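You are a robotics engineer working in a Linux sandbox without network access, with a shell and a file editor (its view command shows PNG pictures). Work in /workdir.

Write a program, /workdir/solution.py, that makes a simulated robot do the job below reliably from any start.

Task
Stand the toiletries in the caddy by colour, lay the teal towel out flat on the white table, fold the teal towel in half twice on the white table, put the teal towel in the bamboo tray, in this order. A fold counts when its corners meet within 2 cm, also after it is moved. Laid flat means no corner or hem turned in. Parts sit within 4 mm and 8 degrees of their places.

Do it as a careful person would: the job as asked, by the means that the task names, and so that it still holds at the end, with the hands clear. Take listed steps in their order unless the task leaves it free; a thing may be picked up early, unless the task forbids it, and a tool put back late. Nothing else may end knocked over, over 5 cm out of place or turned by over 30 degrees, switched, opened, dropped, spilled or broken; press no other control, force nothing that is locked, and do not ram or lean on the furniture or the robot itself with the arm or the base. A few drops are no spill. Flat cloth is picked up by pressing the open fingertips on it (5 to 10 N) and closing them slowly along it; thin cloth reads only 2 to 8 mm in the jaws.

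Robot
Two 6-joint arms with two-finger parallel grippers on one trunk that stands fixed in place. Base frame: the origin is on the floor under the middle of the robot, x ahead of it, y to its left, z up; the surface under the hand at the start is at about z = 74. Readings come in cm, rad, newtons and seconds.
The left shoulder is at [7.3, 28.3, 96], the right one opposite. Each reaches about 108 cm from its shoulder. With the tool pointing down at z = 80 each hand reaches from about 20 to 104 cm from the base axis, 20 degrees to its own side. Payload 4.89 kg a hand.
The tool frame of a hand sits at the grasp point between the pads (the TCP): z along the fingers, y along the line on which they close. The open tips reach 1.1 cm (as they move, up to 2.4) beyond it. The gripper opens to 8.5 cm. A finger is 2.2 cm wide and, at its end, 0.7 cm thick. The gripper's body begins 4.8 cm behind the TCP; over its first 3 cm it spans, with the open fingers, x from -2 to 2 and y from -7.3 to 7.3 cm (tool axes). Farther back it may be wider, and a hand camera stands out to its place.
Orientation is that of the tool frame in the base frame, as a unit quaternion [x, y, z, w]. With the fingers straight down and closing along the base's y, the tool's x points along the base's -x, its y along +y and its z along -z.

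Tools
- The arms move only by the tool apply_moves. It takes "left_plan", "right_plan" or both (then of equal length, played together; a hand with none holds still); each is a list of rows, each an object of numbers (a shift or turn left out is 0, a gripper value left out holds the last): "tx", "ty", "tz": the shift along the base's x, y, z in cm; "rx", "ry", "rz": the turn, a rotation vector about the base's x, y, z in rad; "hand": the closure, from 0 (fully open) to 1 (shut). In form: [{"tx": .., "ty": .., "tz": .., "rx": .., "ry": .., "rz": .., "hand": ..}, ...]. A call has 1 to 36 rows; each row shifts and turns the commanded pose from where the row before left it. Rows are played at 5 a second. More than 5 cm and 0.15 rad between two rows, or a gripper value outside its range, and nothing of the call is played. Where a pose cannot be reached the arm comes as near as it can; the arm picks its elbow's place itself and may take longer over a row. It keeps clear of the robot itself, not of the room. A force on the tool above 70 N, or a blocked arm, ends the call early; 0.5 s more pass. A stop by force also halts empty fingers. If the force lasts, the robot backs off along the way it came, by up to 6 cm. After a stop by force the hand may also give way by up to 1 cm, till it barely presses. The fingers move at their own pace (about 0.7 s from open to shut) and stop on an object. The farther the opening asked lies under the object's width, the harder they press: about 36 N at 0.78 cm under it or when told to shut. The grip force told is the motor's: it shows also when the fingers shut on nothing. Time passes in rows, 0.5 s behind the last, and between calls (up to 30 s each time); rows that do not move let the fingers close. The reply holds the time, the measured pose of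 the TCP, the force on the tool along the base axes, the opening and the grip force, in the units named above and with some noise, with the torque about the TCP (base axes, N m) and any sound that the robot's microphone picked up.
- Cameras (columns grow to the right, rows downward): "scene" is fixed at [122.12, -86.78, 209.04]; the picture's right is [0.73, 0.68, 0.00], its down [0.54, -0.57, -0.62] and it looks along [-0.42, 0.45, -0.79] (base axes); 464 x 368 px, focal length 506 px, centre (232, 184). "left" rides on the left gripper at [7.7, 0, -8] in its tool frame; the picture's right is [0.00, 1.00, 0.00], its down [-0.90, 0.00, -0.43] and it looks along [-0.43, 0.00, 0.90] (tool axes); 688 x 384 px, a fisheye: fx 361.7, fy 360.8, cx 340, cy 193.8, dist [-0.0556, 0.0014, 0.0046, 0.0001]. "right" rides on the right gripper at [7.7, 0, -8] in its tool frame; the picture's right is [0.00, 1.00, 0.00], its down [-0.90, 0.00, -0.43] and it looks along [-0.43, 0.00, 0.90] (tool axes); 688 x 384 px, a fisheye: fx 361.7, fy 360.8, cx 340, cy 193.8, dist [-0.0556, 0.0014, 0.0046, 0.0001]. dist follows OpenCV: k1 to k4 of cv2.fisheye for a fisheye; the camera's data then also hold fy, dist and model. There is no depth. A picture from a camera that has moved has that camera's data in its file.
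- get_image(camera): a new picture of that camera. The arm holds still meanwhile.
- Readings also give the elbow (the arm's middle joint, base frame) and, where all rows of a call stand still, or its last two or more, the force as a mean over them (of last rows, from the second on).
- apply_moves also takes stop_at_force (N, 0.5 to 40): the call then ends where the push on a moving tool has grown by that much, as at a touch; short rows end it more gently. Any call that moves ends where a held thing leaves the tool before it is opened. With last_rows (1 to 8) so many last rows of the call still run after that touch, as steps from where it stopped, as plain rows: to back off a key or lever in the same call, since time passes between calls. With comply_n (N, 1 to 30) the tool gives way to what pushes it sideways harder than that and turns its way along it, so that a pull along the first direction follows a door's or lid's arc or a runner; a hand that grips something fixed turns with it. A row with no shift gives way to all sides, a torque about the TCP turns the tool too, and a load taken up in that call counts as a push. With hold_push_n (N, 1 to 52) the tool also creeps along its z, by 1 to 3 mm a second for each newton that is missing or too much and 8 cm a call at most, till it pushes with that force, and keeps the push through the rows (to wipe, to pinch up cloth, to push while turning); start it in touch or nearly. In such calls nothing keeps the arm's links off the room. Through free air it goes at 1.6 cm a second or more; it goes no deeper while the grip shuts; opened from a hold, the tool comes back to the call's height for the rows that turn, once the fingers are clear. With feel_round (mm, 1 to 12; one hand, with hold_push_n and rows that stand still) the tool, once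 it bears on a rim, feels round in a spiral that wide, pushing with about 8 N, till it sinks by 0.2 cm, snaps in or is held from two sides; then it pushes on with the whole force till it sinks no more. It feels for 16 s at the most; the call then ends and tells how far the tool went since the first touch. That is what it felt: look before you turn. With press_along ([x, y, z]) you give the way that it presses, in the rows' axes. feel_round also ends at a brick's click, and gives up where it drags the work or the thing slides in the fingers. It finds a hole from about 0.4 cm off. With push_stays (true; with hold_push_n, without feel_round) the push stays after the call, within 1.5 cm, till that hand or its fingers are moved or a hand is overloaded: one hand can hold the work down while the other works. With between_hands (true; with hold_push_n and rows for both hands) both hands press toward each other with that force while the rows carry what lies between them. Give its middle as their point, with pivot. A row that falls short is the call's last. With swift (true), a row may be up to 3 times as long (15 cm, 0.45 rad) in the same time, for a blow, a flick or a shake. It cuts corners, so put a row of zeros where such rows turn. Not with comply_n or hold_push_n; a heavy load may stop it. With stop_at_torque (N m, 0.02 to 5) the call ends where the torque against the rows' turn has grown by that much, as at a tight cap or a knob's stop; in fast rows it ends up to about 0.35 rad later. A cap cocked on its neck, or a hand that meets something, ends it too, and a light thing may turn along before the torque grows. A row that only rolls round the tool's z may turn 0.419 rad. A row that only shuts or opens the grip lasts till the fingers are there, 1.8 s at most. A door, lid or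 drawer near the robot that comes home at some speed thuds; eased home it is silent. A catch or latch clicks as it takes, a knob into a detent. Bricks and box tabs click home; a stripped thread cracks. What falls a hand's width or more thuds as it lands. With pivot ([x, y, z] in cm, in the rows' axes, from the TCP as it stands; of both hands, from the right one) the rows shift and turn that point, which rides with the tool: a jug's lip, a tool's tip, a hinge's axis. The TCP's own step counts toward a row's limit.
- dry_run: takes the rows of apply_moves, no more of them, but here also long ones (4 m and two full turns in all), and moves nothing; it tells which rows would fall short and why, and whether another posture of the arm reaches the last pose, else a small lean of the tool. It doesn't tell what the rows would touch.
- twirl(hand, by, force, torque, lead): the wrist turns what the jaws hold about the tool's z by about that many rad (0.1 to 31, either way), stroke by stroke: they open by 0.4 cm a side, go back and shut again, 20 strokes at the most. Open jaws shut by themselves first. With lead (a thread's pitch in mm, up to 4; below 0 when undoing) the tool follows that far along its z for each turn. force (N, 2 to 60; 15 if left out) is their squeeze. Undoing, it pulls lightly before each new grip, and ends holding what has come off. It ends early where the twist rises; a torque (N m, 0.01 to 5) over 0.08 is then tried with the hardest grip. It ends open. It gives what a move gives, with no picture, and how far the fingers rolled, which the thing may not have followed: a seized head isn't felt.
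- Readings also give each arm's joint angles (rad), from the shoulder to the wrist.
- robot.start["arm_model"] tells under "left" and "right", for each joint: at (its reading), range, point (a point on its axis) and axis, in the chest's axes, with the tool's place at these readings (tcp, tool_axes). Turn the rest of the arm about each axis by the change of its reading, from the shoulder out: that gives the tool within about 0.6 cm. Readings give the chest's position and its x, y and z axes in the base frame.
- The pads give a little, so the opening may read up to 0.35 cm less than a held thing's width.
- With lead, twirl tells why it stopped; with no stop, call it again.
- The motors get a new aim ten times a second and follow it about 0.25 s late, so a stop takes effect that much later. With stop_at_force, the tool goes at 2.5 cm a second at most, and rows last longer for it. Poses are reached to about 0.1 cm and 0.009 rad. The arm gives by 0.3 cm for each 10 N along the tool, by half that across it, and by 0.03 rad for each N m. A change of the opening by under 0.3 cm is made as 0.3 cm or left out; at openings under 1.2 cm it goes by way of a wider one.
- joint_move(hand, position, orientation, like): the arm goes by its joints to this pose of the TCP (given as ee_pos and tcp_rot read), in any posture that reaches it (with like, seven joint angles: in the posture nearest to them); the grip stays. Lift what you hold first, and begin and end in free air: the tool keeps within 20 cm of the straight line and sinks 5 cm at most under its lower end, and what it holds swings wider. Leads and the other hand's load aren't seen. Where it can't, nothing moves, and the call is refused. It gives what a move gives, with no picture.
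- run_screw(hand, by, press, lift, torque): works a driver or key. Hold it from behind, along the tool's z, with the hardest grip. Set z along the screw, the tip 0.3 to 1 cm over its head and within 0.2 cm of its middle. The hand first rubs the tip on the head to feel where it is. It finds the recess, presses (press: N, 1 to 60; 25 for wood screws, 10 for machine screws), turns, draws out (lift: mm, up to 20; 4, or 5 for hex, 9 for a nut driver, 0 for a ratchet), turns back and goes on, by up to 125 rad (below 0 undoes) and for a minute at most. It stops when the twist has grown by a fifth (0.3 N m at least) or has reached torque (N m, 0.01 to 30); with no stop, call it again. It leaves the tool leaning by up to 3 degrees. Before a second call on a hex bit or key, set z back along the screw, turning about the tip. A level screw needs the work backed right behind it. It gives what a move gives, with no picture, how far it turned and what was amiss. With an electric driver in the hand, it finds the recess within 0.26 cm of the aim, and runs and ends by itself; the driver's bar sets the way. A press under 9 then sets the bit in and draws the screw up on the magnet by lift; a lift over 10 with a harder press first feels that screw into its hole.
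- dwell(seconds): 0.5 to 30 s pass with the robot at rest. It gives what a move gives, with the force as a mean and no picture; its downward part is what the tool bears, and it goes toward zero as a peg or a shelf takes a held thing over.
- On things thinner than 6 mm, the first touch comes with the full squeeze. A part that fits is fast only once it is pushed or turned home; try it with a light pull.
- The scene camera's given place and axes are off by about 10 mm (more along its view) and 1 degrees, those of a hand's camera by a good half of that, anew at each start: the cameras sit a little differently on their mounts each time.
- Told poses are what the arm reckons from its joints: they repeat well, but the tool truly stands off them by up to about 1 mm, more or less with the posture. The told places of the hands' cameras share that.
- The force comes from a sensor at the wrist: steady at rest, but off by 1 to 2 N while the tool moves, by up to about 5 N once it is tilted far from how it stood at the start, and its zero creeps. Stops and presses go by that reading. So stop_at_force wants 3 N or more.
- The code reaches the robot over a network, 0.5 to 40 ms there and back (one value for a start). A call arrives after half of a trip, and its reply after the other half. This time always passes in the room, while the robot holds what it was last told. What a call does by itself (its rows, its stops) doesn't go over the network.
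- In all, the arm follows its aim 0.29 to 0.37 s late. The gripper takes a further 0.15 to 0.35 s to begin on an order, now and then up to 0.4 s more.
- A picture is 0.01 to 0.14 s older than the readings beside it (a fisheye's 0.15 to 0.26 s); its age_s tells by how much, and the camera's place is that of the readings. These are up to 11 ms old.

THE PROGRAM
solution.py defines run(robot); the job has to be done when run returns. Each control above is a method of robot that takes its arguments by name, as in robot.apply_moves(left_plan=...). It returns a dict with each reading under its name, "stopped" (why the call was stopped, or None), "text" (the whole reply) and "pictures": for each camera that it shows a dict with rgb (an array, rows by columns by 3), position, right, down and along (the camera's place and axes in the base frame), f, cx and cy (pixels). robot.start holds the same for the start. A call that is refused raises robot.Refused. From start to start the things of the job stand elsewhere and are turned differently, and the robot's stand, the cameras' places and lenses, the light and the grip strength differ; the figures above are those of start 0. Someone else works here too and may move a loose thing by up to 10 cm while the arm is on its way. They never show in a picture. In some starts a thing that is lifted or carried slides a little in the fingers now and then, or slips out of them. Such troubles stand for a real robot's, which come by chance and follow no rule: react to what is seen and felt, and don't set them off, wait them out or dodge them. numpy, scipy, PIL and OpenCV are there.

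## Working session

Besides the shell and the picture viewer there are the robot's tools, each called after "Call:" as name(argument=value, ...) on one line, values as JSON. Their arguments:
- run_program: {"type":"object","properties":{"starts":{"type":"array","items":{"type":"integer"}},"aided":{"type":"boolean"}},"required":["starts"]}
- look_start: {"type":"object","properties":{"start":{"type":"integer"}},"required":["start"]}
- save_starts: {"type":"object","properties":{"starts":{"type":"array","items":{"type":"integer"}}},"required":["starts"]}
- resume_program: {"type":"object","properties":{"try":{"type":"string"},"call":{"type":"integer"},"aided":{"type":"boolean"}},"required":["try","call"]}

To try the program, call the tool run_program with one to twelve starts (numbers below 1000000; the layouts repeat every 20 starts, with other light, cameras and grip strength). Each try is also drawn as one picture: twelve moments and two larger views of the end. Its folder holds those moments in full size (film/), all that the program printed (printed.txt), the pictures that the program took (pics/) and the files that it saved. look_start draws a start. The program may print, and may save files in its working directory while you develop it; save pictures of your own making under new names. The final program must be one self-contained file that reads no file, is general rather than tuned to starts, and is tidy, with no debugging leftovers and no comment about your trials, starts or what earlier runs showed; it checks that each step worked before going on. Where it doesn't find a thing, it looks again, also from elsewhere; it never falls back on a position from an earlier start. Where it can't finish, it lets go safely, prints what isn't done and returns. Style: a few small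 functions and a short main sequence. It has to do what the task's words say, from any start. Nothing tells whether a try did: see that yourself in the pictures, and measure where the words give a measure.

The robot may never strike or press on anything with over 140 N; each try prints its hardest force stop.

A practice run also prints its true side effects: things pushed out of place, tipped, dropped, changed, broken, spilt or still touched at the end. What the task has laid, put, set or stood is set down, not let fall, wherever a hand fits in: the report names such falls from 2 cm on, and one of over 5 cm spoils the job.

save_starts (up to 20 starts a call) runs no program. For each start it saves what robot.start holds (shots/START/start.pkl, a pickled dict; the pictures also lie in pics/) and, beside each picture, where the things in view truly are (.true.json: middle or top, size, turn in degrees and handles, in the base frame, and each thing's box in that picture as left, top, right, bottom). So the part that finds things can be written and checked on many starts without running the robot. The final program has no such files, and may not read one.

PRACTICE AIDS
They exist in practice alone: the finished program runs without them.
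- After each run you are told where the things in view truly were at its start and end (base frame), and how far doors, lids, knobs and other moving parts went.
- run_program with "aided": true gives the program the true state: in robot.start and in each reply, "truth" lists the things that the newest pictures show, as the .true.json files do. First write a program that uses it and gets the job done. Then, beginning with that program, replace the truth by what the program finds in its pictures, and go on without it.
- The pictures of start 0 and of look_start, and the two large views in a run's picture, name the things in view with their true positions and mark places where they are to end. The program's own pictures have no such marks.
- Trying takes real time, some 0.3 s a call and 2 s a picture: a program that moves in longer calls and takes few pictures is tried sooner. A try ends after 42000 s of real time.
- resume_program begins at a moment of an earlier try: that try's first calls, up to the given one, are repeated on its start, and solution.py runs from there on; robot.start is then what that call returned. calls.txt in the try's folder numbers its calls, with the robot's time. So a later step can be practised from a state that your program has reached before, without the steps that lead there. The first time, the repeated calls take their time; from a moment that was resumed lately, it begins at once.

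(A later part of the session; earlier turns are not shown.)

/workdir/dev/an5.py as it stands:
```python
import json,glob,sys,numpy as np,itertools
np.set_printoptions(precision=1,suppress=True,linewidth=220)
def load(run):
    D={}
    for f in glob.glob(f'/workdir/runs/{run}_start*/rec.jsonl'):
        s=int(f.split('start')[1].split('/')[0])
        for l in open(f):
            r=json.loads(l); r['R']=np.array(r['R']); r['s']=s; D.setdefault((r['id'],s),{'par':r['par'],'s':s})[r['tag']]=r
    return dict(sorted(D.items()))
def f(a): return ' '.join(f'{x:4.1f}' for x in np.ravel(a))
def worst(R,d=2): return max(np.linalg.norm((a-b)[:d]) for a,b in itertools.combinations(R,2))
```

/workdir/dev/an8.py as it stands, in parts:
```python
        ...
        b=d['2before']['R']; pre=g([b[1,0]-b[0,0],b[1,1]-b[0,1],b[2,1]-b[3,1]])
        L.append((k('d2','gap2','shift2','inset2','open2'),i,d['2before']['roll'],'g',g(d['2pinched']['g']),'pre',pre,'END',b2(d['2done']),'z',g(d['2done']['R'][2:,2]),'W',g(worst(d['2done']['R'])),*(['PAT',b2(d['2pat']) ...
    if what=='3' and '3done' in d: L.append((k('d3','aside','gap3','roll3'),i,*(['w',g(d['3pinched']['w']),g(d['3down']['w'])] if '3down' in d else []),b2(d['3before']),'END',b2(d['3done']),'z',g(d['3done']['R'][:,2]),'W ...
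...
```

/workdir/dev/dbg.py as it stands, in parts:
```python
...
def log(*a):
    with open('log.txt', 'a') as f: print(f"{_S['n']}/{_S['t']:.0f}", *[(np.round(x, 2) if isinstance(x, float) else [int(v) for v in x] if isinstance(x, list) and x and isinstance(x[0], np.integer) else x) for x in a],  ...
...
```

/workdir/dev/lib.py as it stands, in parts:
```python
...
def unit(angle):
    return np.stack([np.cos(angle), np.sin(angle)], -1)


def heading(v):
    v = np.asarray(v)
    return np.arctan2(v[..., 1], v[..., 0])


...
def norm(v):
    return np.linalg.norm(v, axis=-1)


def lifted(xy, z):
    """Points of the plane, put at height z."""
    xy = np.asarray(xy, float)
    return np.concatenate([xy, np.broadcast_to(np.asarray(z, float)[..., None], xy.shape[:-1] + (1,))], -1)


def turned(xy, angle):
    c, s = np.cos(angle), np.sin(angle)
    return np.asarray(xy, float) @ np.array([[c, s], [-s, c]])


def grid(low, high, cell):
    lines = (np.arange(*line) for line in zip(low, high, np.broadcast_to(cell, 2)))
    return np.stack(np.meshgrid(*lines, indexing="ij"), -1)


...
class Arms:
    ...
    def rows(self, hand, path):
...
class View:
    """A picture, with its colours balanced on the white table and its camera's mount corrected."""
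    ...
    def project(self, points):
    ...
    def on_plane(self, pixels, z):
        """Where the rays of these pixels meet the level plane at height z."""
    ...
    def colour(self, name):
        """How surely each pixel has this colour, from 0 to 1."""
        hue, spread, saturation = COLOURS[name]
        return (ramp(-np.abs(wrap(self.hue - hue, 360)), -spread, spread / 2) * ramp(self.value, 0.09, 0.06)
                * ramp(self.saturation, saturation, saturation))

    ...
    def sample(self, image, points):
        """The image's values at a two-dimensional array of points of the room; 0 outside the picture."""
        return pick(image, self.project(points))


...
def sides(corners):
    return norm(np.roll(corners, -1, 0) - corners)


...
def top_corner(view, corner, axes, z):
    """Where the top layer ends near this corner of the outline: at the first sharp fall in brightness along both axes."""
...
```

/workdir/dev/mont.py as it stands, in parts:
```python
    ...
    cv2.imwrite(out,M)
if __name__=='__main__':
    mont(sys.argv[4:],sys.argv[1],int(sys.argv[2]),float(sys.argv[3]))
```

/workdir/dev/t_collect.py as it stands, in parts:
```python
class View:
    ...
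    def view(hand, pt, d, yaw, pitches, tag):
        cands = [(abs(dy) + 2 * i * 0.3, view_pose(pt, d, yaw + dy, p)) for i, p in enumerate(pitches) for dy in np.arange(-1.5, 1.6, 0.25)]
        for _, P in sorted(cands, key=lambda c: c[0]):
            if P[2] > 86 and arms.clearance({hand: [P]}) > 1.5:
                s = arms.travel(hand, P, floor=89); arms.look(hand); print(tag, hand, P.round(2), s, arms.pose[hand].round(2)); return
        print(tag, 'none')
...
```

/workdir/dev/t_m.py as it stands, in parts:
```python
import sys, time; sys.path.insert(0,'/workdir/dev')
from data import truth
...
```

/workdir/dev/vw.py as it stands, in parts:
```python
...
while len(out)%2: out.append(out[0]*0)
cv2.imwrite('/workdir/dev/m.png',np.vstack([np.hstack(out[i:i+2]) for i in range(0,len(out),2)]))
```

```bash
cd /workdir; cat > dev/an9.py <<'E'
import sys; sys.path.insert(0,'/workdir/dev')
from an5 import *
D=load(sys.argv[1]); what=sys.argv[2]
def g(a): return ' '.join(f'{x:.1f}' for x in np.ravel(a)).replace('0.','.')
def b1(r): R=r['R']; return g((R[1]-R[0])[:2])+'|'+g((R[3]-R[2])[:2])
def b2(r): R=r['R']; return g(R[1:,0])+'|'+g(R[1:,1])
L=[]
for (i,s),d in D.items():
    P=d['par']; k=lambda *a: [P[x] for x in a if x in P]
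    if what=='1' and '1done' in d: L.append((k('a1','b1'),i,s,'t',d['0done']['tries'],d['0done']['open'],'g',g(d['1pinched']['g']),'r',g([w[2][5] for w in d['1pinched']['ways']][:1]),b1(d['1down']),'END',b1(d['1done'])))
    if what=='2' and '2done' in d:
        b=d['2before']['R']; pre=g([b[1,0]-b[0,0],b[3,0]-b[2,0],b[1,1]-b[0,1],b[2,1]-b[3,1]])
        L.append((k('b2'),i,g(d['2pinched']['ways'][0][2][4:]),'g',g(d['2pinched']['g']),'pre',pre,'END',b2(d['2done']),'W',g(worst(d['2done']['R']))))
    if what=='3' and '3done' in d: L.append((k('d3','gap3'),i,'g',g(d['3down']['g']),*(['t',g(d['3runin']['turn'])] if '3runin' in d else []),'d',b2({'R':d['3done']['R']-d['3before']['R']}),'END',b2(d['3done']),'W',g([worst(d['3before']['R']),worst(d['3done']['R'])])))
for l in sorted(L): print(*l)
E
python dev/an9.py 041 1; python dev/an9.py 041 2; python dev/an9.py 041 3; grep -h -A4 "TROUBLE" runs/041_*/log.txt | grep -v "^  \|^--\|TROUBLE\|^$\|PAR\|wall" | cut -c1-150 | sort | uniq -c; grep "!!" runs/041_*/log.txt | cut -c10-130 | head -20
```

```text
[0.7, 0.7] 0 64 t 4 0.97 g 17.1 1.1 r -.8 -2.1 .0|-1.8 .9 END -1.1 .1|-1.2 .9
[0.7, 0.7] 2 66 t 3 1.0 g 3.1 5.0 r .8 -2.9 .6|-3.0 .9 END .5 .6|.6 1.0
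[0.7, 0.7] 5 69 t 3 1.0 g 5.1 2.2 r -.8 -2.4 .2|-3.0 .9 END -.1 .5|.7 1.1
[0.7, 0.7] 8 72 t 3 1.0 g 3.7 4.6 r -.8 -2.5 .5|-2.9 1.1 END -.2 .1|.4 1.3
[0.7, 0.7] 9 73 t 4 1.0 g 6.8 5.2 r -.8 -2.7 .8|-2.7 1.0 END .2 .4|.9 1.3
[0.7, 0.7] 10 74 t 3 1.0 g 5.9 4.6 r .8 -3.1 .6|-2.9 1.0 END -.2 .4|.1 1.4
[0.7, 0.7] 17 69 t 6 1.0 g 3.4 4.8 r -.8 -2.8 .8|-2.5 .9 END .5 .7|1.1 1.3
[0.7, 0.7] 18 70 t 3 1.0 g 3.6 3.8 r .8 -2.8 .5|-2.9 .9 END .3 .4|.8 1.0
[0.7, 0.7] 20 72 t 6 1.0 g 5.0 3.3 r -.8 -3.3 .7|-1.5 2.1 END .0 .2|-.6 1.9
[0.7, 0.7] 21 73 t 5 1.0 g 6.9 4.5 r .7 -3.3 .4|-2.4 1.1 END -.1 .0|.9 1.3
[0.7, 0.7] 22 74 t 5 1.0 g 2.8 7.5 r .7 -1.8 .2|-2.8 1.0 END -1.3 .3|.5 1.2
[0.7, 0.7] 23 75 t 5 0.98 g 2.6 6.2 r -.7 -3.3 .5|-2.4 1.0 END .4 .4|.6 .7
[0.7, 0.7] 26 66 t 7 0.99 g 1.5 3.6 r .8 -3.8 .7|-2.8 1.0 END -.5 .6|.5 1.2
[0.7, 0.7] 28 68 t 4 1.0 g 7.1 4.5 r -.8 -3.3 .6|-2.2 .8 END -.3 .4|.7 1.1
[0.7, 0.7] 30 70 t 4 1.0 g 4.3 4.1 r -.8 -2.8 .3|-2.4 1.0 END .0 .0|.6 1.5
[0.7, 0.7] 31 71 t 3 1.0 g 2.6 3.5 r -.8 -3.5 .8|-2.9 1.0 END -.3 .6|.6 1.1
[0.7, 0.7] 35 75 t 5 1.0 g 3.3 3.7 r .7 -1.9 -.8|-2.9 1.2 END .1 .1|.6 1.3
[1.1, 0.7] 1 65 t 3 1.0 g 4.5 4.9 r .8 -2.9 .8|-2.0 1.4 END .5 .2|1.3 1.8
[1.1, 0.7] 3 67 t 3 1.0 g 1.4 4.0 r .8 -4.0 .9|-2.9 1.4 END -.5 1.0|.7 1.6
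[1.1, 0.7] 4 68 t 3 1.0 g 3.9 3.7 r .8 -4.3 .6|-2.2 1.2 END -.8 .5|.8 1.6
[1.1, 0.7] 6 70 t 3 1.0 g .9 1.6 r -.8 -25.9 -7.6|-3.5 1.4 END -26.0 -7.4|-2.5 1.7
[1.1, 0.7] 7 71 t 3 1.0 g 3.0 2.1 r .8 -3.1 .7|-2.4 1.4 END .2 .1|.6 1.6
[1.1, 0.7] 11 75 t 6 1.0 g 4.8 3.2 r .8 -2.9 .8|-2.8 1.3 END .1 .6|.8 1.4
[1.1, 0.7] 12 64 t 4 1.0 g 2.7 2.9 r .7 -3.4 .8|-3.1 1.2 END -.1 .6|.6 1.3
[1.1, 0.7] 13 65 t 4 1.0 g 4.4 2.8 r -.8 -3.3 .8|-2.8 1.5 END -.5 .5|.1 1.8
[1.1, 0.7] 14 66 t 4 1.0 g 3.0 4.2 r -.8 -3.1 1.0|-2.1 1.4 END -.9 1.0|1.0 1.8
[1.1, 0.7] 15 67 t 5 0.98 g 5.0 2.0 r -.8 -3.1 .2|-2.6 1.5 END -1.1 -.2|.5 2.0
[1.1, 0.7] 16 68 t 3 1.0 g 5.6 4.4 r -.8 -3.5 1.3|-1.7 1.8 END -.1 1.1|.4 1.4
[1.1, 0.7] 19 71 t 6 1.0 g 1.3 2.9 r -.8 -26.1 -8.4|-2.9 1.3 END -26.1 -8.4|-.9 1.4
[1.1, 0.7] 24 64 t 4 1.0 g 4.1 4.3 r -.7 -3.0 .7|-2.5 1.1 END .1 .5|1.0 1.1
[1.1, 0.7] 27 67 t 5 1.0 g 4.5 2.4 r .7 -7.7 -1.6|-2.5 1.4 END -7.7 -1.6|.0 2.5
[1.1, 0.7] 29 69 t 4 0.99 g 3.5 4.3 r -.8 -4.2 1.3|-2.0 1.7 END -.9 1.2|1.0 1.4
[1.1, 0.7] 32 72 t 5 1.0 g 6.2 6.2 r -.8 -2.5 .4|-2.2 1.8 END -.0 -.1|.9 2.0
[1.1, 0.7] 33 73 t 4 0.99 g 5.4 5.6 r -.7 -3.0 .9|-2.3 1.5 END -.2 .6|1.1 1.6
[1.1, 0.7] 34 74 t 4 0.99 g 5.3 7.8 r -.8 -3.4 1.1|-3.6 1.6 END -.0 .9|.6 1.2
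[1.3] 0 .0 .8 g 4.7 pre .1 -.9 -1.1 -1.2 END .2 -.1 -.7|-1.1 -1.9 -.6 W 1.9
[1.3] 1 .0 .8 g 1.4 pre .2 -1.8 .5 1.3 END .2 .6 .6|.5 .9 -.1 W 1.1
[1.3] 3 .0 -.8 g 2.6 pre 1.0 -1.6 -.5 .7 END 1.1 1.1 1.0|-.5 .1 -.7 W 1.2
[1.3] 7 .0 .8 g 3.7 pre .1 -1.6 .2 .6 END .1 -.6 -.4|.3 1.4 .7 W 1.5
[1.3] 9 .0 .8 g 3.6 pre .4 -1.3 .2 .9 END .4 .2 -.5|.5 -.3 -1.3 W 2.0
[1.3] 10 -.1 -.8 g 2.2 pre .4 -1.4 -.2 .1 END .3 -.5 -1.0|.0 .1 .2 W 1.3
[1.3] 12 .0 -.8 g 5.4 pre .6 -1.3 -.1 .6 END .7 .5 .3|-.1 .6 .1 W .8
[1.3] 14 .0 .8 g 1.7 pre 1.0 -1.8 -.9 1.0 END 1.1 .7 .5|-.9 -.3 -1.4 W 1.5
[1.3] 15 .0 -.8 g 5.2 pre -.2 -2.0 -1.1 .5 END -.1 -1.5 -1.2|-1.0 -.1 -1.1 W 1.6
[1.3] 17 .0 .8 g 2.1 pre .7 -1.3 .5 1.1 END .6 .2 -16.2|.4 -.3 6.2 W 17.8
[1.3] 18 .0 .8 g 3.4 pre .4 -1.0 .3 .8 END .4 1.9 1.8|.5 .3 -.2 W 1.9
[1.3] 23 .0 -.8 g 7.4 pre .4 -.7 .4 .6 END .4 1.2 .3|.5 .6 .1 W 1.3
[1.3] 24 .0 -.8 g 4.5 pre .5 -1.1 .1 1.0 END .4 1.1 .5|.3 .3 -.3 W 1.1
[1.3] 26 .0 .8 g 2.9 pre .6 -1.2 -.5 .5 END .6 .4 .1|-.4 .4 -.2 W .8
[1.3] 30 .0 -.8 g 6.1 pre .0 -1.5 .0 .6 END -.1 -.5 -.4|.1 .6 .5 W .8
[1.3] 34 .0 .8 g 4.1 pre .9 -1.2 -.0 .6 END .9 1.1 .4|.1 .2 -.4 W 1.1
[1.9] 2 .0 -.8 g 9.2 pre .6 -1.0 .5 .6 END .6 -28.7 -41.1|.4 -.6 .4 W 41.7
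[1.9] 4 .0 .8 g 4.6 pre .5 -1.6 -.8 .8 END .4 .8 .8|-.5 .8 .1 W 1.4
[1.9] 5 .0 .8 g 19.8 pre .5 -1.1 -.1 .7 END .5 1.3 .8|-.1 -.5 -1.1 W 1.4
[1.9] 8 .0 -.8 g 4.7 pre .1 -1.3 -.2 .4 END .0 .5 .2|-.0 -.1 -.4 W .5
[1.9] 16 .0 .8 g 4.8 pre 1.1 -1.4 -.1 .4 END 1.1 1.8 1.2|-.1 .2 -.2 W 1.8
[1.9] 20 .0 -.8 g 4.4 pre .2 -1.9 .0 -.6 END .2 .4 .4|.2 -.1 .7 W .8
[1.9] 21 .1 -.8 g 5.5 pre .0 -1.3 -.1 .9 END .0 .9 .2|.0 -.8 -1.5 W 1.5
[1.9] 22 .0 -.8 g 5.6 pre .3 -1.2 -1.3 .5 END .3 .8 .2|-1.3 -.1 -.6 W 1.3
[1.9] 27 .0 -.8 g 2.7 pre -1.6 -2.5 -7.7 .0 END -1.6 -.5 .0|-7.8 .4 .4 W 8.3
[1.9] 28 .0 -.8 g 4.1 pre .4 -1.1 -.3 .7 END .4 1.0 .8|-.0 .1 -.7 W 1.1
[1.9] 29 .0 -.8 g 2.5 pre 1.2 -1.4 -.9 1.0 END 1.2 2.1 1.4|-.8 -.8 -1.6 W 2.3
[1.9] 31 .0 .8 g 4.8 pre .6 -1.1 -.3 .6 END .6 .9 .4|-.1 -.2 -.7 W .9
[1.9] 32 .0 -.8 g 4.0 pre -.1 -2.0 .0 .9 END -.2 .4 .7|.1 -.3 -1.4 W 1.7
[1.9] 35 .0 -.8 g 3.5 pre .1 -1.3 .1 .6 END .1 .2 .0|.2 1.0 .4 W 1.0
[2.3, 0.0] 4 g 28.5 t 3.2 d .2 .1 -.5|-.2 -.1 .4 END .6 .9 .3|-.7 .7 .5 W 1.4 1.4
[2.3, 0.0] 7 g 19.1 t 3.2 d .2 -.2 -.1|-.2 -.0 .2 END .3 -.8 -.5|.1 1.4 .9 W 1.5 1.6
[2.3, 0.0] 12 g 34.7 t 2.5 d .0 -.1 -1.9|.1 .1 .9 END .7 .4 -1.6|.0 .7 1.0 W .8 2.5
[2.3, 0.0] 14 g 2.3 t 3.2 d .1 -.1 -1.2|-.1 -.0 1.0 END 1.2 .6 -.7|-1.0 -.3 -.4 W 1.5 2.0
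[2.3, 0.0] 16 g 28.8 t 3.2 d .1 -.2 -2.6|-.1 -.1 1.5 END 1.2 1.6 -1.4|-.2 .1 1.3 W 1.8 3.2
[2.3, 0.0] 18 g 35.3 t 3.1 d .1 -.1 -.8|-.2 .0 .1 END .5 1.8 1.0|.3 .3 -.1 W 1.9 1.8
[2.3, 0.0] 22 g 28.2 t 2.7 d -.4 -.3 -.4|.1 .2 .8 END -.1 .5 -.3|-1.2 .1 .2 W 1.3 1.4
[2.3, 0.0] 28 g 18.3 t 3.1 d .2 .2 .1|-.5 -.9 -.6 END .6 1.2 .8|-.5 -.8 -1.3 W 1.1 1.5
[2.3, 0.0] 31 g 26.1 t 3.2 d -.2 -.2 -1.0|-.4 -.6 .1 END .4 .7 -.6|-.5 -.8 -.6 W .9 1.3
[2.3, 0.0] 32 g 39.5 t 2.4 d .5 .3 .3|-.1 -.0 .2 END .3 .7 1.1|-.0 -.3 -1.1 W 1.7 1.6
[2.3, 1.1] 3 g 2.5 t 2.6 d -.1 .1 -1.4|.1 -.0 1.0 END 1.0 1.2 -.4|-.4 .1 .3 W 1.2 1.6
[2.3, 1.1] 21 g .8 t 3.1 d .0 .1 -1.4|.0 -.1 .6 END .0 1.0 -1.1|.0 -.9 -.9 W 1.5 2.1
[2.3, 1.1] 24 g .7 t 3.0 d -.2 -.6 -2.5|.1 .3 1.6 END .2 .5 -2.0|.4 .6 1.3 W 1.1 2.6
[3.0, 0.0] 0 g 34.4 t 3.2 d -.3 -.6 -.4|-.2 -.1 .4 END -.0 -.7 -1.1|-1.3 -2.0 -.2 W 1.9 2.1
[3.0, 0.0] 1 g 28.2 t 3.2 d .2 .2 -.4|-.2 -.1 .4 END .4 .8 .2|.3 .8 .3 W 1.1 1.1
[3.0, 0.0] 5 g 35.0 t 3.2 d -.3 -.0 -.9|-.1 -.5 .3 END .2 1.3 -.0|-.2 -.9 -.8 W 1.4 1.6
[3.0, 0.0] 8 g 39.8 t 2.4 d .3 .3 .0|-.0 .2 .3 END .3 .8 .2|-.0 .1 -.1 W .5 .8
[3.0, 0.0] 9 g 33.5 t 3.2 d -.2 -.5 -.9|-.2 .0 .5 END .2 -.3 -1.3|.3 -.3 -.9 W 2.0 1.9
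[3.0, 0.0] 23 g 23.7 t 2.8 d -.2 -.6 -1.1|.1 .2 .8 END .1 .5 -.8|.6 .8 .8 W 1.3 1.3
[3.0, 0.0] 26 g 14.0 t 3.1 d .1 .3 -.7|.0 -.1 .6 END .7 .7 -.6|-.4 .3 .4 W .8 1.5
[3.0, 0.0] 29 g 18.7 t 3.1 d -.3 -.3 -1.1|-.0 .0 .8 END 1.0 1.9 .4|-.8 -.8 -.8 W 2.3 2.0
[3.0, 0.0] 30 g 4.8 t 2.5 d -.2 -.8 -.7|-.2 -.3 .3 END -.3 -1.3 -1.1|-.1 .3 .8 W .8 1.4
[3.0, 0.0] 34 g 2.6 t 3.2 d -.6 -.4 -1.1|-.2 -.1 .5 END .3 .7 -.7|-.1 .1 .1 W 1.1 1.4
[3.0, 1.1] 10 g 3.0 t 2.9 d -.0 -.2 -1.0|-.2 -.3 .2 END .3 -.7 -2.0|-.2 -.2 .5 W 1.3 2.4
[3.0, 1.1] 15 g 2.8 t 3.2 d .2 -.4 -.3|-.1 -.1 .5 END .0 -1.9 -1.6|-1.1 -.1 -.5 W 1.6 2.2
[3.0, 1.1] 20 g 1.3 t 2.5 d -.3 -.9 -1.6|-.3 -.3 .2 END -.1 -.5 -1.2|-.1 -.4 .9 W .8 1.5
      9 <run_path>.Trouble: the towel's corners do not meet
      1 <run_path>.Trouble: there is no clear way for the hands
start65/log.txt:206/321 !! stopped stopped in row 5 (left hand): the held thing left the tool; the commanded pose is now 
start66/log.txt:353/589 !! stopped stopped in row 9 (left hand): the held thing left the tool; the commanded pose is now 
start67/log.txt:871/1466 !! stopped stopped in row 13 (left hand): the held thing left the tool; the commanded pose is no
start70/log.txt:355/603 !! stopped stopped in row 12 (right hand): the held thing left the tool; the commanded pose is no
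start71/log.txt:206/308 !! stopped stopped in row 16 (left hand): the held thing left the tool; the commanded pose is now
start72/log.txt:243/314 !! stopped stopped in row 12 (left hand): the held thing left the tool; the commanded pose is now
start72/log.txt:313/430 !! stopped stopped in row 17 (left hand): the held thing left the tool; the commanded pose is now
start73/log.txt:74/103 !! stopped stopped in row 7 (left hand): the held thing left the tool; the commanded pose is now t
start73/log.txt:158/240 !! stopped stopped in row 18 (left hand): the held thing left the tool; the commanded pose is now
start75/log.txt:107/155 !! stopped stopped in row 6 (left hand): the held thing left the tool; the commanded pose is now 
start75/log.txt:244/384 !! stopped stopped in row 11 (left hand): the held thing left the tool; the commanded pose is now
start75/log.txt:813/1490 !! stopped stopped in row 2 (left hand): the held thing left the tool; the commanded pose is now
```

```bash
cd /workdir; grep -B14 -A3 "no clear way" runs/041_start65/log.txt | cut -c1-330 | tail -22; for s in runs/041_*; do grep -h "CHECK\|[123]done" $s/log.txt | python -c "
import sys,re,numpy as np,itertools
out=[]
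for l in sys.stdin:
    if 'done' in l:
        st=l.split()[1][0]; R=np.array(eval(l[l.index('[['):l.index(']]')+2]))[:,:2]
        w=[np.linalg.norm(R[0]-R[1]),np.linalg.norm(R[2]-R[3])] if st=='1' else [max(np.linalg.norm(a-b) for a,b in itertools.combinations(R,2))]
    else: out.append(st+':'+','.join(f'{x:.1f}' for x in w)+re.sub(' +',' ',l[l.index('['):l.index(']')+1]))
print(' '.join(out))
"; done
```

```text
726/1278    cloth 2 1116 0.86
726/1278 SEEN 4 0.99 [41.63 27.23 41.46 27.21]
726/1278 0done [[0.0, 0.0, 0.6], [-27.3, 0.4, 0.3], [-27.4, -41.2, 1.0], [-0.1, -41.1, 0.9]] 0.99 75.1 {'box': array([[34.49, -8.9 ],
       [76.11, -8.3 ],
       [75.75, 18.92],
       [34.29, 18.31]]), 'tries': 4}
726/1278 1before [[0.0, -0.0, 0.3], [-27.3, -0.4, 0.6], [0.1, -41.6, 1.0], [-27.2, -41.5, 0.9]] 0.99 75.1 {'mid': array([55.28,  4.63]), 'box': array([[34.49, -8.9 ],
       [76.11, -8.3 ],
       [75.75, 18.92],
       [34.29, 18.31]])}
726/1278 TROUBLE =HOVER + 3, width=opening)
                ^^^^^^^^^^^^^^^^^^^^^^^^^^^^^^^
  File "solution.py", line 354, in travel
    raise Trouble(stopped)
<run_path>.Trouble: there is no clear way for the hands

732/1287 wall 3364
1:1.1,1.5[1. 0.8 0.9] 2:1.9[1.7 0.2] 3:2.1[1.4 0.4] 1:0.6,1.4[1.3 0.5 1.3] 2:0.8[0.9 0.2] 3:2.5[0.5 2.4] 1:0.5,1.5[0.9 0.5 1. ] 2:1.1[0.8 0.4] 3:2.6[0.6 2.8]
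1:0.5,2.1[0.9 0.5 2.3] 2:1.1[0.5 1.6] 3:1.1[1. 0.4] 1:0.7,1.8[1.5 0.3 4.8]
1:0.8,1.2[1.2 0.3 0.8] 2:41.7[20.7] 1:1.3,2.1[0.8 0.3 1.5] 2:1.5[0.6 1.1] 3:2.0[2.1 1.1] 1:0.8,1.3[1.3 0.4 0.9] 2:0.8[0.3 0.8] 3:1.5[1.7 1.2]
1:1.1,1.7[1.2 0.3 1.8] 2:1.2[1.2 1. ] 3:1.6[1.8 1.9] 1:1.1,2.1[0.5 1. 2.6] 2:1.7[2.1 1.7] 3:2.1[1.4 1.4] 1:7.9,2.5[2.9 0.4 2.4] 2:8.4[4.2]
1:0.9,1.9[1.3 0.5 2.3] 2:1.4[0.8 1.1] 3:1.4[0.4 1.2] 1:1.1,1.5[1.9 0.6 1.4] 2:1.8[0.5 0.3] 3:3.2[1.3 3. ] 1:0.5,1.3[1.8 0.4 1.2] 2:1.1[0.5 0.6] 3:1.5[1.8 0.6]
1:0.5,1.3[0.9 0.7 0.2] 2:1.4[0.5 1.6] 3:1.6[1.9 1.5] 1:0.9,1.7[0.9 0.4 0.2] 2:17.8[5.] 1:1.5,1.7[1.2 0.9 1.4] 2:2.2[0.6 0.8] 3:2.1[1.2 1.7]
1:27.0,3.0[11.9] 1:0.5,1.3[0.7 0.2 0.6] 2:1.9[1.3 0.3] 3:1.8[1.4 0.7] 1:0.0,1.6[1.2 0.4 1.6] 2:0.8[2. 0.2] 3:1.4[2.2 0.4]
1:0.2,1.7[1.3 0.5 1.5] 2:1.5[1.8 0.7] 3:1.6[0.5 0.8] 1:27.4,1.6[12.1] 1:0.7,1.3[1.3 0.7 0.7] 2:0.9[0.6 0.6] 3:1.3[1.4 1.4]
1:0.2,1.4[0.3 0.3 1.4] 2:0.5[1.6 0.5] 3:0.8[2.4 0.4] 1:0.2,2.0[0.9 0.3 2.1] 2:0.8[1.7 0.4] 3:1.5[2.2 0.1] 1:0.1,2.2[0.3 0.1 1.7] 2:1.7[1.4 1. ] 3:1.6[2.4 0.6]
1:0.4,1.6[0.8 0.7 0.2] 2:2.0[2. 1.9] 3:1.9[1. 1.6] 1:0.1,1.6[1. 0.3 2.1] 2:1.5[1. 1.4] 3:2.1[0.6 2.3] 1:0.6,2.0[0.9 0.2 4.1]
1:0.4,1.5[1.6 0.3 1. ] 2:1.3[1.1 1.2] 3:2.4[1.4 2.3] 1:1.3,1.3[1.3 1.2 0.6] 2:1.3[1.5 1.3] 3:1.4[2.3 0.8] 1:0.9,1.3[1.5 0.3 0.7] 2:1.1[1. 0.1] 3:1.4[1.4 1.6]
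1:0.6,1.7[1.4 0.2 5.5] 1:0.6,0.8[0.8 0.2 0.6] 2:1.3[0.7 2.8] 3:1.3[1.2 1.5] 1:0.1,1.4[1.4 3.2 0.7] 2:1.0[1.2 4.8]
```

```bash
cd /workdir; cat > dev/cv.py <<'E'
import sys,gzip,pickle,glob,re; sys.path.insert(0,'/workdir/dev')
from lib import *
from an5 import worst
def shots(run,stage):
    out=[]
    for p in glob.glob(f'/workdir/runs/{run}_start*/v_*_{stage}c*.pkz'):
        k=pickle.load(gzip.open(p)); i,n=map(int,re.findall(r'v_(\d+)_\dc(\d+)',p)[0]); k['id']=(i,n); k['view']=View(k['pic'],k['mount'])
        box=k['box']; j=k['k']; k['c']=c=box[j]; ax=unit(heading(c-box[[j-1,j-3]]))
        if abs(ax[0]@unit(k['u']))<0.7: ax=ax[::-1]
        k['ax']=ax; C=k['C']
        if stage=='1': k['C']=C[:2] if norm(C[0,:2]-c)<norm(C[2,:2]-c) else C[2:]
        k['W']=worst(k['C']); out.append(k)
    return sorted(out,key=lambda k:k['id'])
def tile(k,zt,size=9,px=26,marks=()):
    g=grid([-size+2]*2,[2]*2,1/px); pts=lifted(k['c']+g@k['ax'],zt); pix=k['view'].project(pts).astype(np.float32)
    im=np.ascontiguousarray(cv2.remap(k['pic']['rgb'],pix[...,0],pix[...,1],cv2.INTER_CUBIC)[...,::-1])
    def at(p): return tuple(int(v) for v in ((np.linalg.solve(k['ax'].T,p-k['c'])+size-2)*px)[::-1])
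    for n,c in enumerate(k['C']): cv2.circle(im,at(k['view'].on_plane(k['view'].project(c),zt)[:2]),3,[(0,0,255),(0,200,255),(0,255,0),(255,0,255)][n],1)
    for m in marks: cv2.drawMarker(im,at(m),(0,0,0),cv2.MARKER_CROSS,8)
    cv2.putText(im,f"{k['id'][0]} W{k['W']:.1f}",(3,15),0,.5,(0,0,255),1); return im
def mont(T,n=6):
    while len(T)%n: T.append(T[0]*0)
    cv2.imwrite('/workdir/dev/m.png',np.vstack([np.hstack(T[i:i+n]) for i in range(0,len(T),n)]))
if __name__=='__main__':
    mont([tile(k,{'1':74.9,'2':76,'3':76.5}[sys.argv[2]]) for k in shots(sys.argv[1],sys.argv[2])])
E
python dev/cv.py 041 3
```

```text
(no output)
```

View /workdir/dev/m.png

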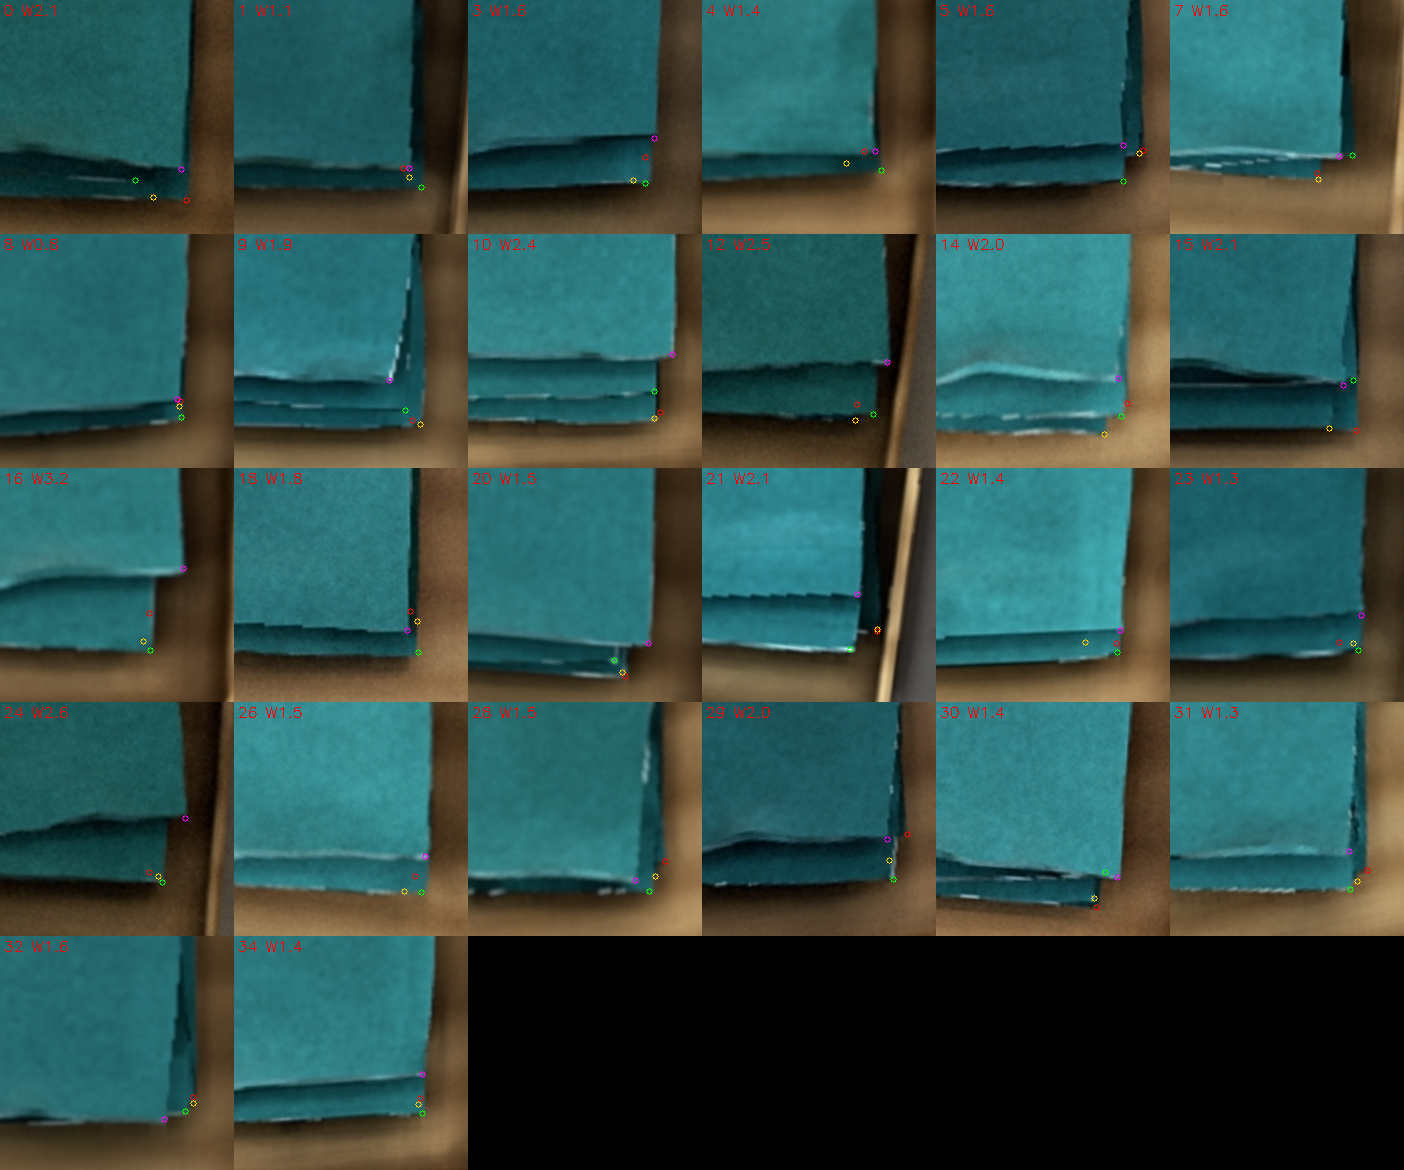

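```bash
cd /workdir; cat > dev/t_20.py <<'E'
import sys; sys.path.insert(0,'/workdir/dev')
from cv import *
T=[tile(k,76,px=20,marks=[top_corner(k['view'],k['c'],k['ax'],76)]) for k in shots('041','2')]
for k in shots('041','1'):
    t=top_corner(k['view'],k['c'],k['ax'],74.9)
    if abs(norm(t-k['c'])-k['W'])>1.0: T.append(tile(k,74.9,px=20,marks=[t]))
mont(T,7)
E
python dev/t_20.py
```

```text
(no output)
```

View /workdir/dev/m.png

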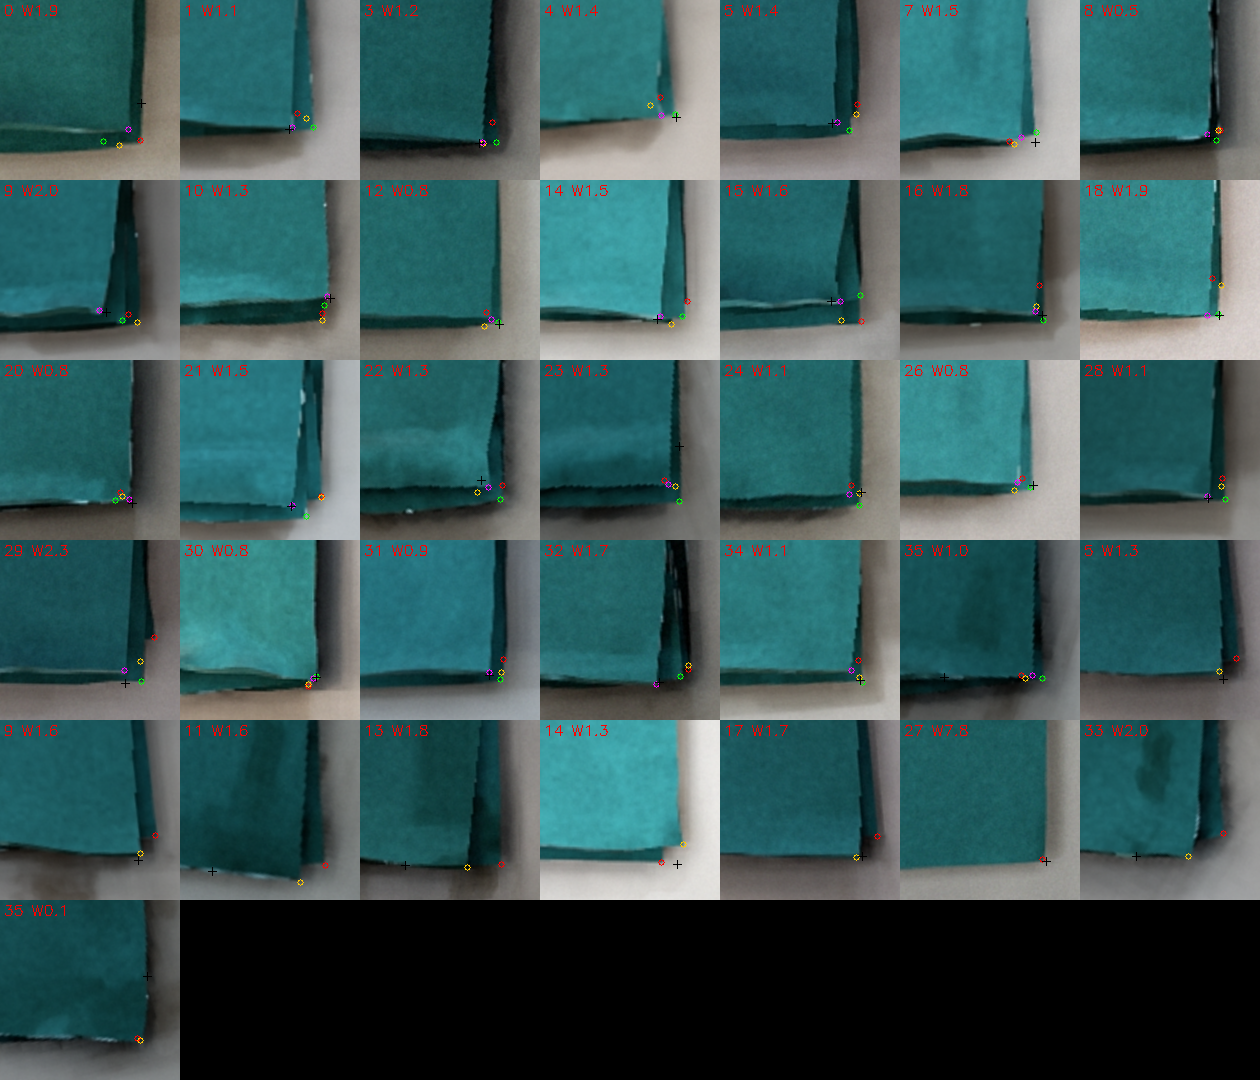

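```bash
cd /workdir; cat > dev/t_21.py <<'E'
import sys; sys.path.insert(0,'/workdir/dev')
from an5 import *
import lib
from lib import unit,norm
D=load(sys.argv[1]); rows=[]
def g(a): return ' '.join(f'{x:5.1f}' for x in np.ravel(a))
print('id s   boxNear boxFar depth aim(x0) moved  x3pinch x3down  x3  res  x2-x3')
for (i,s),d in sorted(D.items(),key=lambda k:k[0][1]):
    if '2done' not in d or worst(d['2done']['R'])>4: continue
    u=unit(d['2before']['u']); B=np.array(d['2before']['C'])[:,:2]; E=np.array(d['2done']['C'])[:,:2]; box=np.array(d['2before']['box']); w=np.array(d['2pinched']['ways'][0])
    near=box[norm(box-B[0]).argmin()]; far=box[norm(box-B[3]).argmin()]
    depth=(w[1,:2]-B[3])@u; aim=(w[2,:2]-B[0])@u+depth; x3=(E[3]-E[0])@u
    r=[(near@u-max(B[0]@u,B[1]@u)),-(far@u-min(B[2]@u,B[3]@u)),depth,aim,(E[0]-B[0])@u,(np.array(d['2pinched']['C'])[3,:2]-B[3])@u,d['2down']['R'][3,0],x3,x3-aim,(E[2]-E[3])@u]
    rows.append(r); print(f'{i:2d}',s,d['2pinched']['who'][0][0],g(r),int(d['1done']['rect']),d['2pinched']['g'],round(d['2pinched']['pose'][0][2]-74,1),round(d['2before']['u'],1))
print(g(np.mean(rows,0))); print(g(np.std(rows,0)))
E
python dev/t_21.py 041; grep -h drift runs/041_*/log.txt | grep -o "\[-\?[0-9.]*, -\?[0-9.]*\]" | tr -d '[]-' | awk -F, '{printf "%.1f\n", sqrt($1*$1+$2*$2)}' | sort | uniq -c
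```

```text
id s   boxNear boxFar depth aim(x0) moved  x3pinch x3down  x3  res  x2-x3
 0 64 r  -0.1  -0.2   4.6   1.1  -0.2   0.4  -5.3  -0.7  -1.8   0.6 1 [4.7] 0.5 3.2
12 64 r  -0.1  -0.0   4.5   1.6  -0.4   0.9  -3.3   0.3  -1.3   0.2 1 [5.4] 0.4 1.6
24 64 l  -0.2  -0.6   4.8   1.5   0.1   3.1  -3.6   0.5  -1.0   0.6 1 [4.5] 0.5 1.3
 1 65 r   0.5   0.1   4.5   1.9  -0.2   2.1  -3.3   0.6  -1.3   0.0 0 [10.4] 0.5 3.2
14 66 l  -0.2  -0.1   4.7   2.3  -0.2   2.5  -3.2   0.5  -1.7   0.2 0 [1.7] 0.4 3.2
26 66 r   0.2  -0.2   4.7   2.2  -0.1   1.0  -4.3   0.1  -2.1   0.3 1 [2.9] 0.5 3.1
 3 67 l  -0.1  -0.0   4.8   2.6  -0.4   0.9  -3.4   1.0  -1.6   0.1 1 [2.6] 0.6 1.3
15 67 r   0.2   0.8   3.7   0.7   0.1   1.7  -3.6  -1.2  -1.9  -0.3 0 [5.2] 0.5 3.2
 4 68 r   0.3  -0.0   4.5   2.5  -0.2   1.3  -3.1   0.8  -1.7   0.0 1 [4.6] 0.5 3.2
16 68 l   0.2  -0.3   5.0   3.7  -0.1   0.8  -2.5   1.2  -2.4   0.6 1 [4.8] 0.5 3.2
28 68 l   0.2  -0.2   4.8   2.8  -0.2   1.1  -3.4   0.8  -2.0   0.2 1 [4.1] 0.4 3.1
 5 69 r  -0.1  -1.0   5.2   2.5   0.7   2.7  -4.1   0.8  -1.7   0.5 1 [19.8] 0.5 3.2
29 69 r   0.2  -0.2   4.8   3.5  -0.3   2.0  -1.9   1.5  -2.0   0.7 0 [2.5] 0.4 3.0
18 70 r   0.4  -0.8   5.1   2.4   0.4   2.7  -4.2   1.8  -0.6   0.1 1 [3.4] 0.7 3.1
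30 70 l   0.1   0.2   4.5   1.3   0.0   0.3  -4.0  -0.4  -1.7  -0.1 1 [6.1] 0.5 1.6
 7 71 r   0.2  -0.3   4.8   1.6  -0.3   0.5  -4.6  -0.4  -2.0  -0.2 1 [3.7] 0.5 3.2
31 71 l   0.1  -0.8   5.0   2.6  -0.2   1.7  -3.6   0.4  -2.2   0.5 1 [4.8] 0.4 3.2
 8 72 l   0.2   0.2   4.3   1.9  -0.0   1.5  -3.6   0.2  -1.7   0.3 0 [4.7] 0.5 1.6
20 72 l   0.1  -0.0   4.8   2.6   0.1   0.8  -3.5   0.4  -2.2   0.0 1 [4.4] 0.5 1.6
32 72 l   0.2  -0.1   4.6   2.0  -0.3   2.5  -2.9   0.7  -1.3  -0.3 0 [4.0] 0.5 1.6
 9 73 r   0.1  -1.1   5.2   1.9  -0.3   2.5  -3.9  -0.5  -2.4   0.7 1 [3.6] 0.5 3.2
21 73 r   0.2  -1.1   5.2   2.2   0.6   2.3  -4.4   0.2  -2.0   0.7 1 [5.5] 0.6 3.1
10 74 r  -0.1  -0.3   4.5   1.2  -0.1   0.9  -4.9  -1.0  -2.1   0.5 1 [2.2] 0.6 2.9
22 74 l  -0.4  -0.4   4.8   1.9   0.5   2.5  -4.6   0.2  -1.7   0.6 1 [5.6] 0.6 1.3
34 74 l   0.1  -0.5   4.9   2.4  -0.4   0.8  -3.5   0.4  -1.9   0.7 1 [4.1] 0.5 3.2
23 75 l  -0.1  -0.4   4.9   1.8   0.4   1.8  -3.9   0.3  -1.5   0.9 1 [7.4] 0.6 1.3
35 75 l  -0.0  -0.2   4.8   2.2  -0.1   1.1  -4.1   0.0  -2.2   0.2 1 [3.5] 0.5 1.3
  0.1  -0.3   4.7   2.1  -0.0   1.6  -3.7   0.3  -1.8   0.3
  0.2   0.4   0.3   0.7   0.3   0.8   0.7   0.7   0.4   0.3
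    162 0.0
    128 0.2
     36 0.3
     21 0.4
      6 0.6
      2 0.7
      2 0.8
      1 1.2
```

```bash
cd /workdir; cat > dev/t_22.py <<'E'
import sys; sys.path.insert(0,'/workdir/dev')
from cv import *
np.set_printoptions(precision=2,suppress=True,linewidth=200)
def box2(outline,r):
    middle,_,angle=cv2.minAreaRect(np.float32(outline)); angle=np.radians(angle)
    own=turned(outline-middle,-angle); out=[]
    for sign in np.array([[1,1],[-1,1],[-1,-1],[1,-1]]):
        far=own@sign; out.append(sign*(sign*own[far>far.max()-r]).max(0))
    return middle+turned(out,angle)
for st in '123':
  K=[k for k in shots('041',st) if k['W']<4]
  for r in (None,1.2,2,3):
    E=[];S=[]
    for k in K:
        b=k['box'] if r is None else box2(k['outline'],r); c=b[norm(b-k['c']).argmin()]
        E.append(k['ax']@c-(k['C'][:,:2]@k['ax'].T).max(0)); S.append(np.sort(sides(b)))
    print(st,r,np.mean(E,0),np.std(E,0),np.abs(E).max(0),'sides',np.min(S,0),np.max(S,0))
E
python dev/t_22.py
```

```text
1 None [-0.13 -0.09] [0.34 0.37] [1.06 1.07] sides [12.46 13.28 40.77 41.49] [14.9  17.28 42.81 42.81]
1 1.2 [0.03 0.  ] [0.21 0.21] [0.67 0.45] sides [13.08 13.45 40.81 41.41] [13.99 17.4  42.44 42.78]
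1 2 [0.04 0.02] [0.2  0.21] [0.67 0.49] sides [13.24 13.57 40.88 41.41] [14.03 17.4  42.48 42.85]
1 3 [0.06 0.04] [0.2  0.22] [0.67 0.49] sides [13.4  13.57 41.03 41.4 ] [14.08 17.4  42.51 42.85]
2 None [-0.05 -0.02] [0.38 0.27] [1.23 0.74] sides [13.02 13.69 19.02 20.07] [15.05 15.72 21.88 21.88]
2 1.2 [0.05 0.  ] [0.2  0.27] [0.48 0.77] sides [13.67 13.87 19.96 20.27] [14.81 15.61 21.2  21.64]
2 2 [0.09 0.05] [0.19 0.22] [0.55 0.6 ] sides [13.73 13.9  20.31 20.45] [14.83 15.61 21.2  21.65]
2 3 [0.13 0.06] [0.2  0.22] [0.59 0.6 ] sides [13.8  13.93 20.34 20.56] [14.86 15.66 21.22 21.75]
3 None [-0.12 -0.23] [0.32 0.29] [0.91 0.93] sides [12.49 13.32 18.69 19.72] [15.27 15.27 22.41 22.41]
3 1.2 [-0.03 -0.13] [0.17 0.31] [0.36 1.14] sides [13.43 13.63 19.4  20.21] [14.47 14.81 21.07 22.42]
3 2 [-0.   -0.02] [0.16 0.18] [0.36 0.47] sides [13.57 13.67 19.72 20.21] [14.51 15.24 21.19 22.46]
3 3 [0.02 0.03] [0.17 0.2 ] [0.36 0.48] sides [13.58 13.86 19.76 20.21] [14.57 15.27 21.31 22.45]
```

```bash
cd /workdir; cat > dev/tc2.py <<'E'
from lib import *
def box2(outline,r=2):
    middle,_,angle=cv2.minAreaRect(np.float32(outline)); angle=np.radians(angle)
    own=turned(outline-middle,-angle); out=[]
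    for sign in np.array([[1,1],[-1,1],[-1,-1],[1,-1]]):
        far=own@sign; out.append(sign*(sign*own[far>far.max()-r]).max(0))
    return middle+turned(out,angle)
def hems(shade, n=50, s1=1.2, s2=4, cap=0.03):
    """For each cell, how sharply the brightness falls, toward higher rows, along a line that ends there."""
    fall = np.minimum(ndimage.gaussian_filter(shade, (s2, 3), (1, 0)) - ndimage.gaussian_filter(shade, (s1, 3), (1, 0)), cap)
    lines = [cv2.line(np.zeros((31, 2 * n + 1)), (n, 15), (0, row), 1) for row in range(3, 28, 2)]
    return np.max([cv2.filter2D(fall, -1, line / line.sum()) for line in lines], 0)
def parts(view, corner, axes, z, **kw):
    cells = grid([-10, -10], [2, 2], 0.06)
    points = lifted(corner + cells @ axes, z)
    teal = cv2.morphologyEx(view.sample(view.colour("teal"), points), cv2.MORPH_CLOSE, np.ones((7, 7)))
    shade = np.log(view.sample(view.value, points) + 0.05)
    shade = teal * shade + (1 - teal) * (np.median(shade[teal > 0.5]) - 0.6)
    return cells, teal, np.minimum(hems(shade, **kw), hems(shade.T, **kw).T)
E
cat > dev/t_23.py <<'E'
import sys; sys.path.insert(0,'/workdir/dev')
from cv import *
from tc2 import *
np.set_printoptions(precision=1,suppress=True,linewidth=200)
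Z={'1':74.9,'2':76,'3':76.5}
K=[(st,k) for st in '123' for k in shots('041',st)]
for kw in (dict(),dict(n=70),dict(n=35),dict(s1=1.0,s2=2.5,cap=0.02),dict(s1=1.5,s2=6,cap=0.03),dict(cap=0.015),dict(cap=0.015,n=70)):
    T=[];F=[]
    for st,k in K:
        cells,teal,S=parts(k['view'],k['c'],k['ax'],Z[st],**kw)
        t=np.linalg.solve(k['ax'].T,k['view'].on_plane(k['view'].project(k['C'][-1]),Z[st])[:2]-k['c'])
        T.append(S[norm(cells-t)<0.35].max()); F.append(S[(cells.sum(-1)<t.sum()-0.3)&(norm(cells-t)>0.7)&(cells.min(-1)>-8)].max(initial=0))
    print(kw,'true',1000*np.sort(T)[:10],'false',1000*np.sort(F)[-10:])
E
python dev/t_23.py
```

```text
{} true [19.7 20.4 21.8 22.6 23.5 23.6 24.4 25.  26.1 26.2] false [20.4 20.6 21.4 21.6 22.4 22.8 22.9 24.1 24.4 26.5]
{'n': 70} true [ 3.2  6.8 19.4 22.9 23.1 23.1 23.5 24.7 24.7 25.5] false [19.  19.1 19.2 19.3 19.3 19.8 20.3 21.4 22.8 24.6]
{'n': 35} true [22.  22.8 23.  24.8 25.  25.4 25.8 26.  26.7 27.1] false [19.  20.8 20.9 21.2 21.7 22.2 23.7 23.9 23.9 25.1]
{'s1': 1.0, 's2': 2.5, 'cap': 0.02} true [ 9.3 13.  14.  14.2 15.  15.4 15.6 16.  16.7 16.8] false [13.3 13.6 13.6 15.  15.2 15.2 15.2 15.4 16.5 18.2]
{'s1': 1.5, 's2': 6, 'cap': 0.03} true [23.  23.8 23.9 24.  24.7 24.8 25.7 26.  26.8 27.2] false [19.3 20.7 20.9 20.9 21.6 22.  22.1 22.4 22.5 25.7]
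{'cap': 0.015} true [ 9.2 10.7 12.  12.1 12.2 13.3 13.3 13.9 14.2 14.2] false [12.5 12.5 12.6 13.  13.3 13.6 13.9 13.9 14.2 14.2]
{'cap': 0.015, 'n': 70} true [ 0.7  6.3 10.4 11.7 12.4 12.5 12.8 12.9 13.2 13.2] false [11.1 11.2 11.8 12.2 12.5 12.7 12.7 12.9 12.9 13.6]
```

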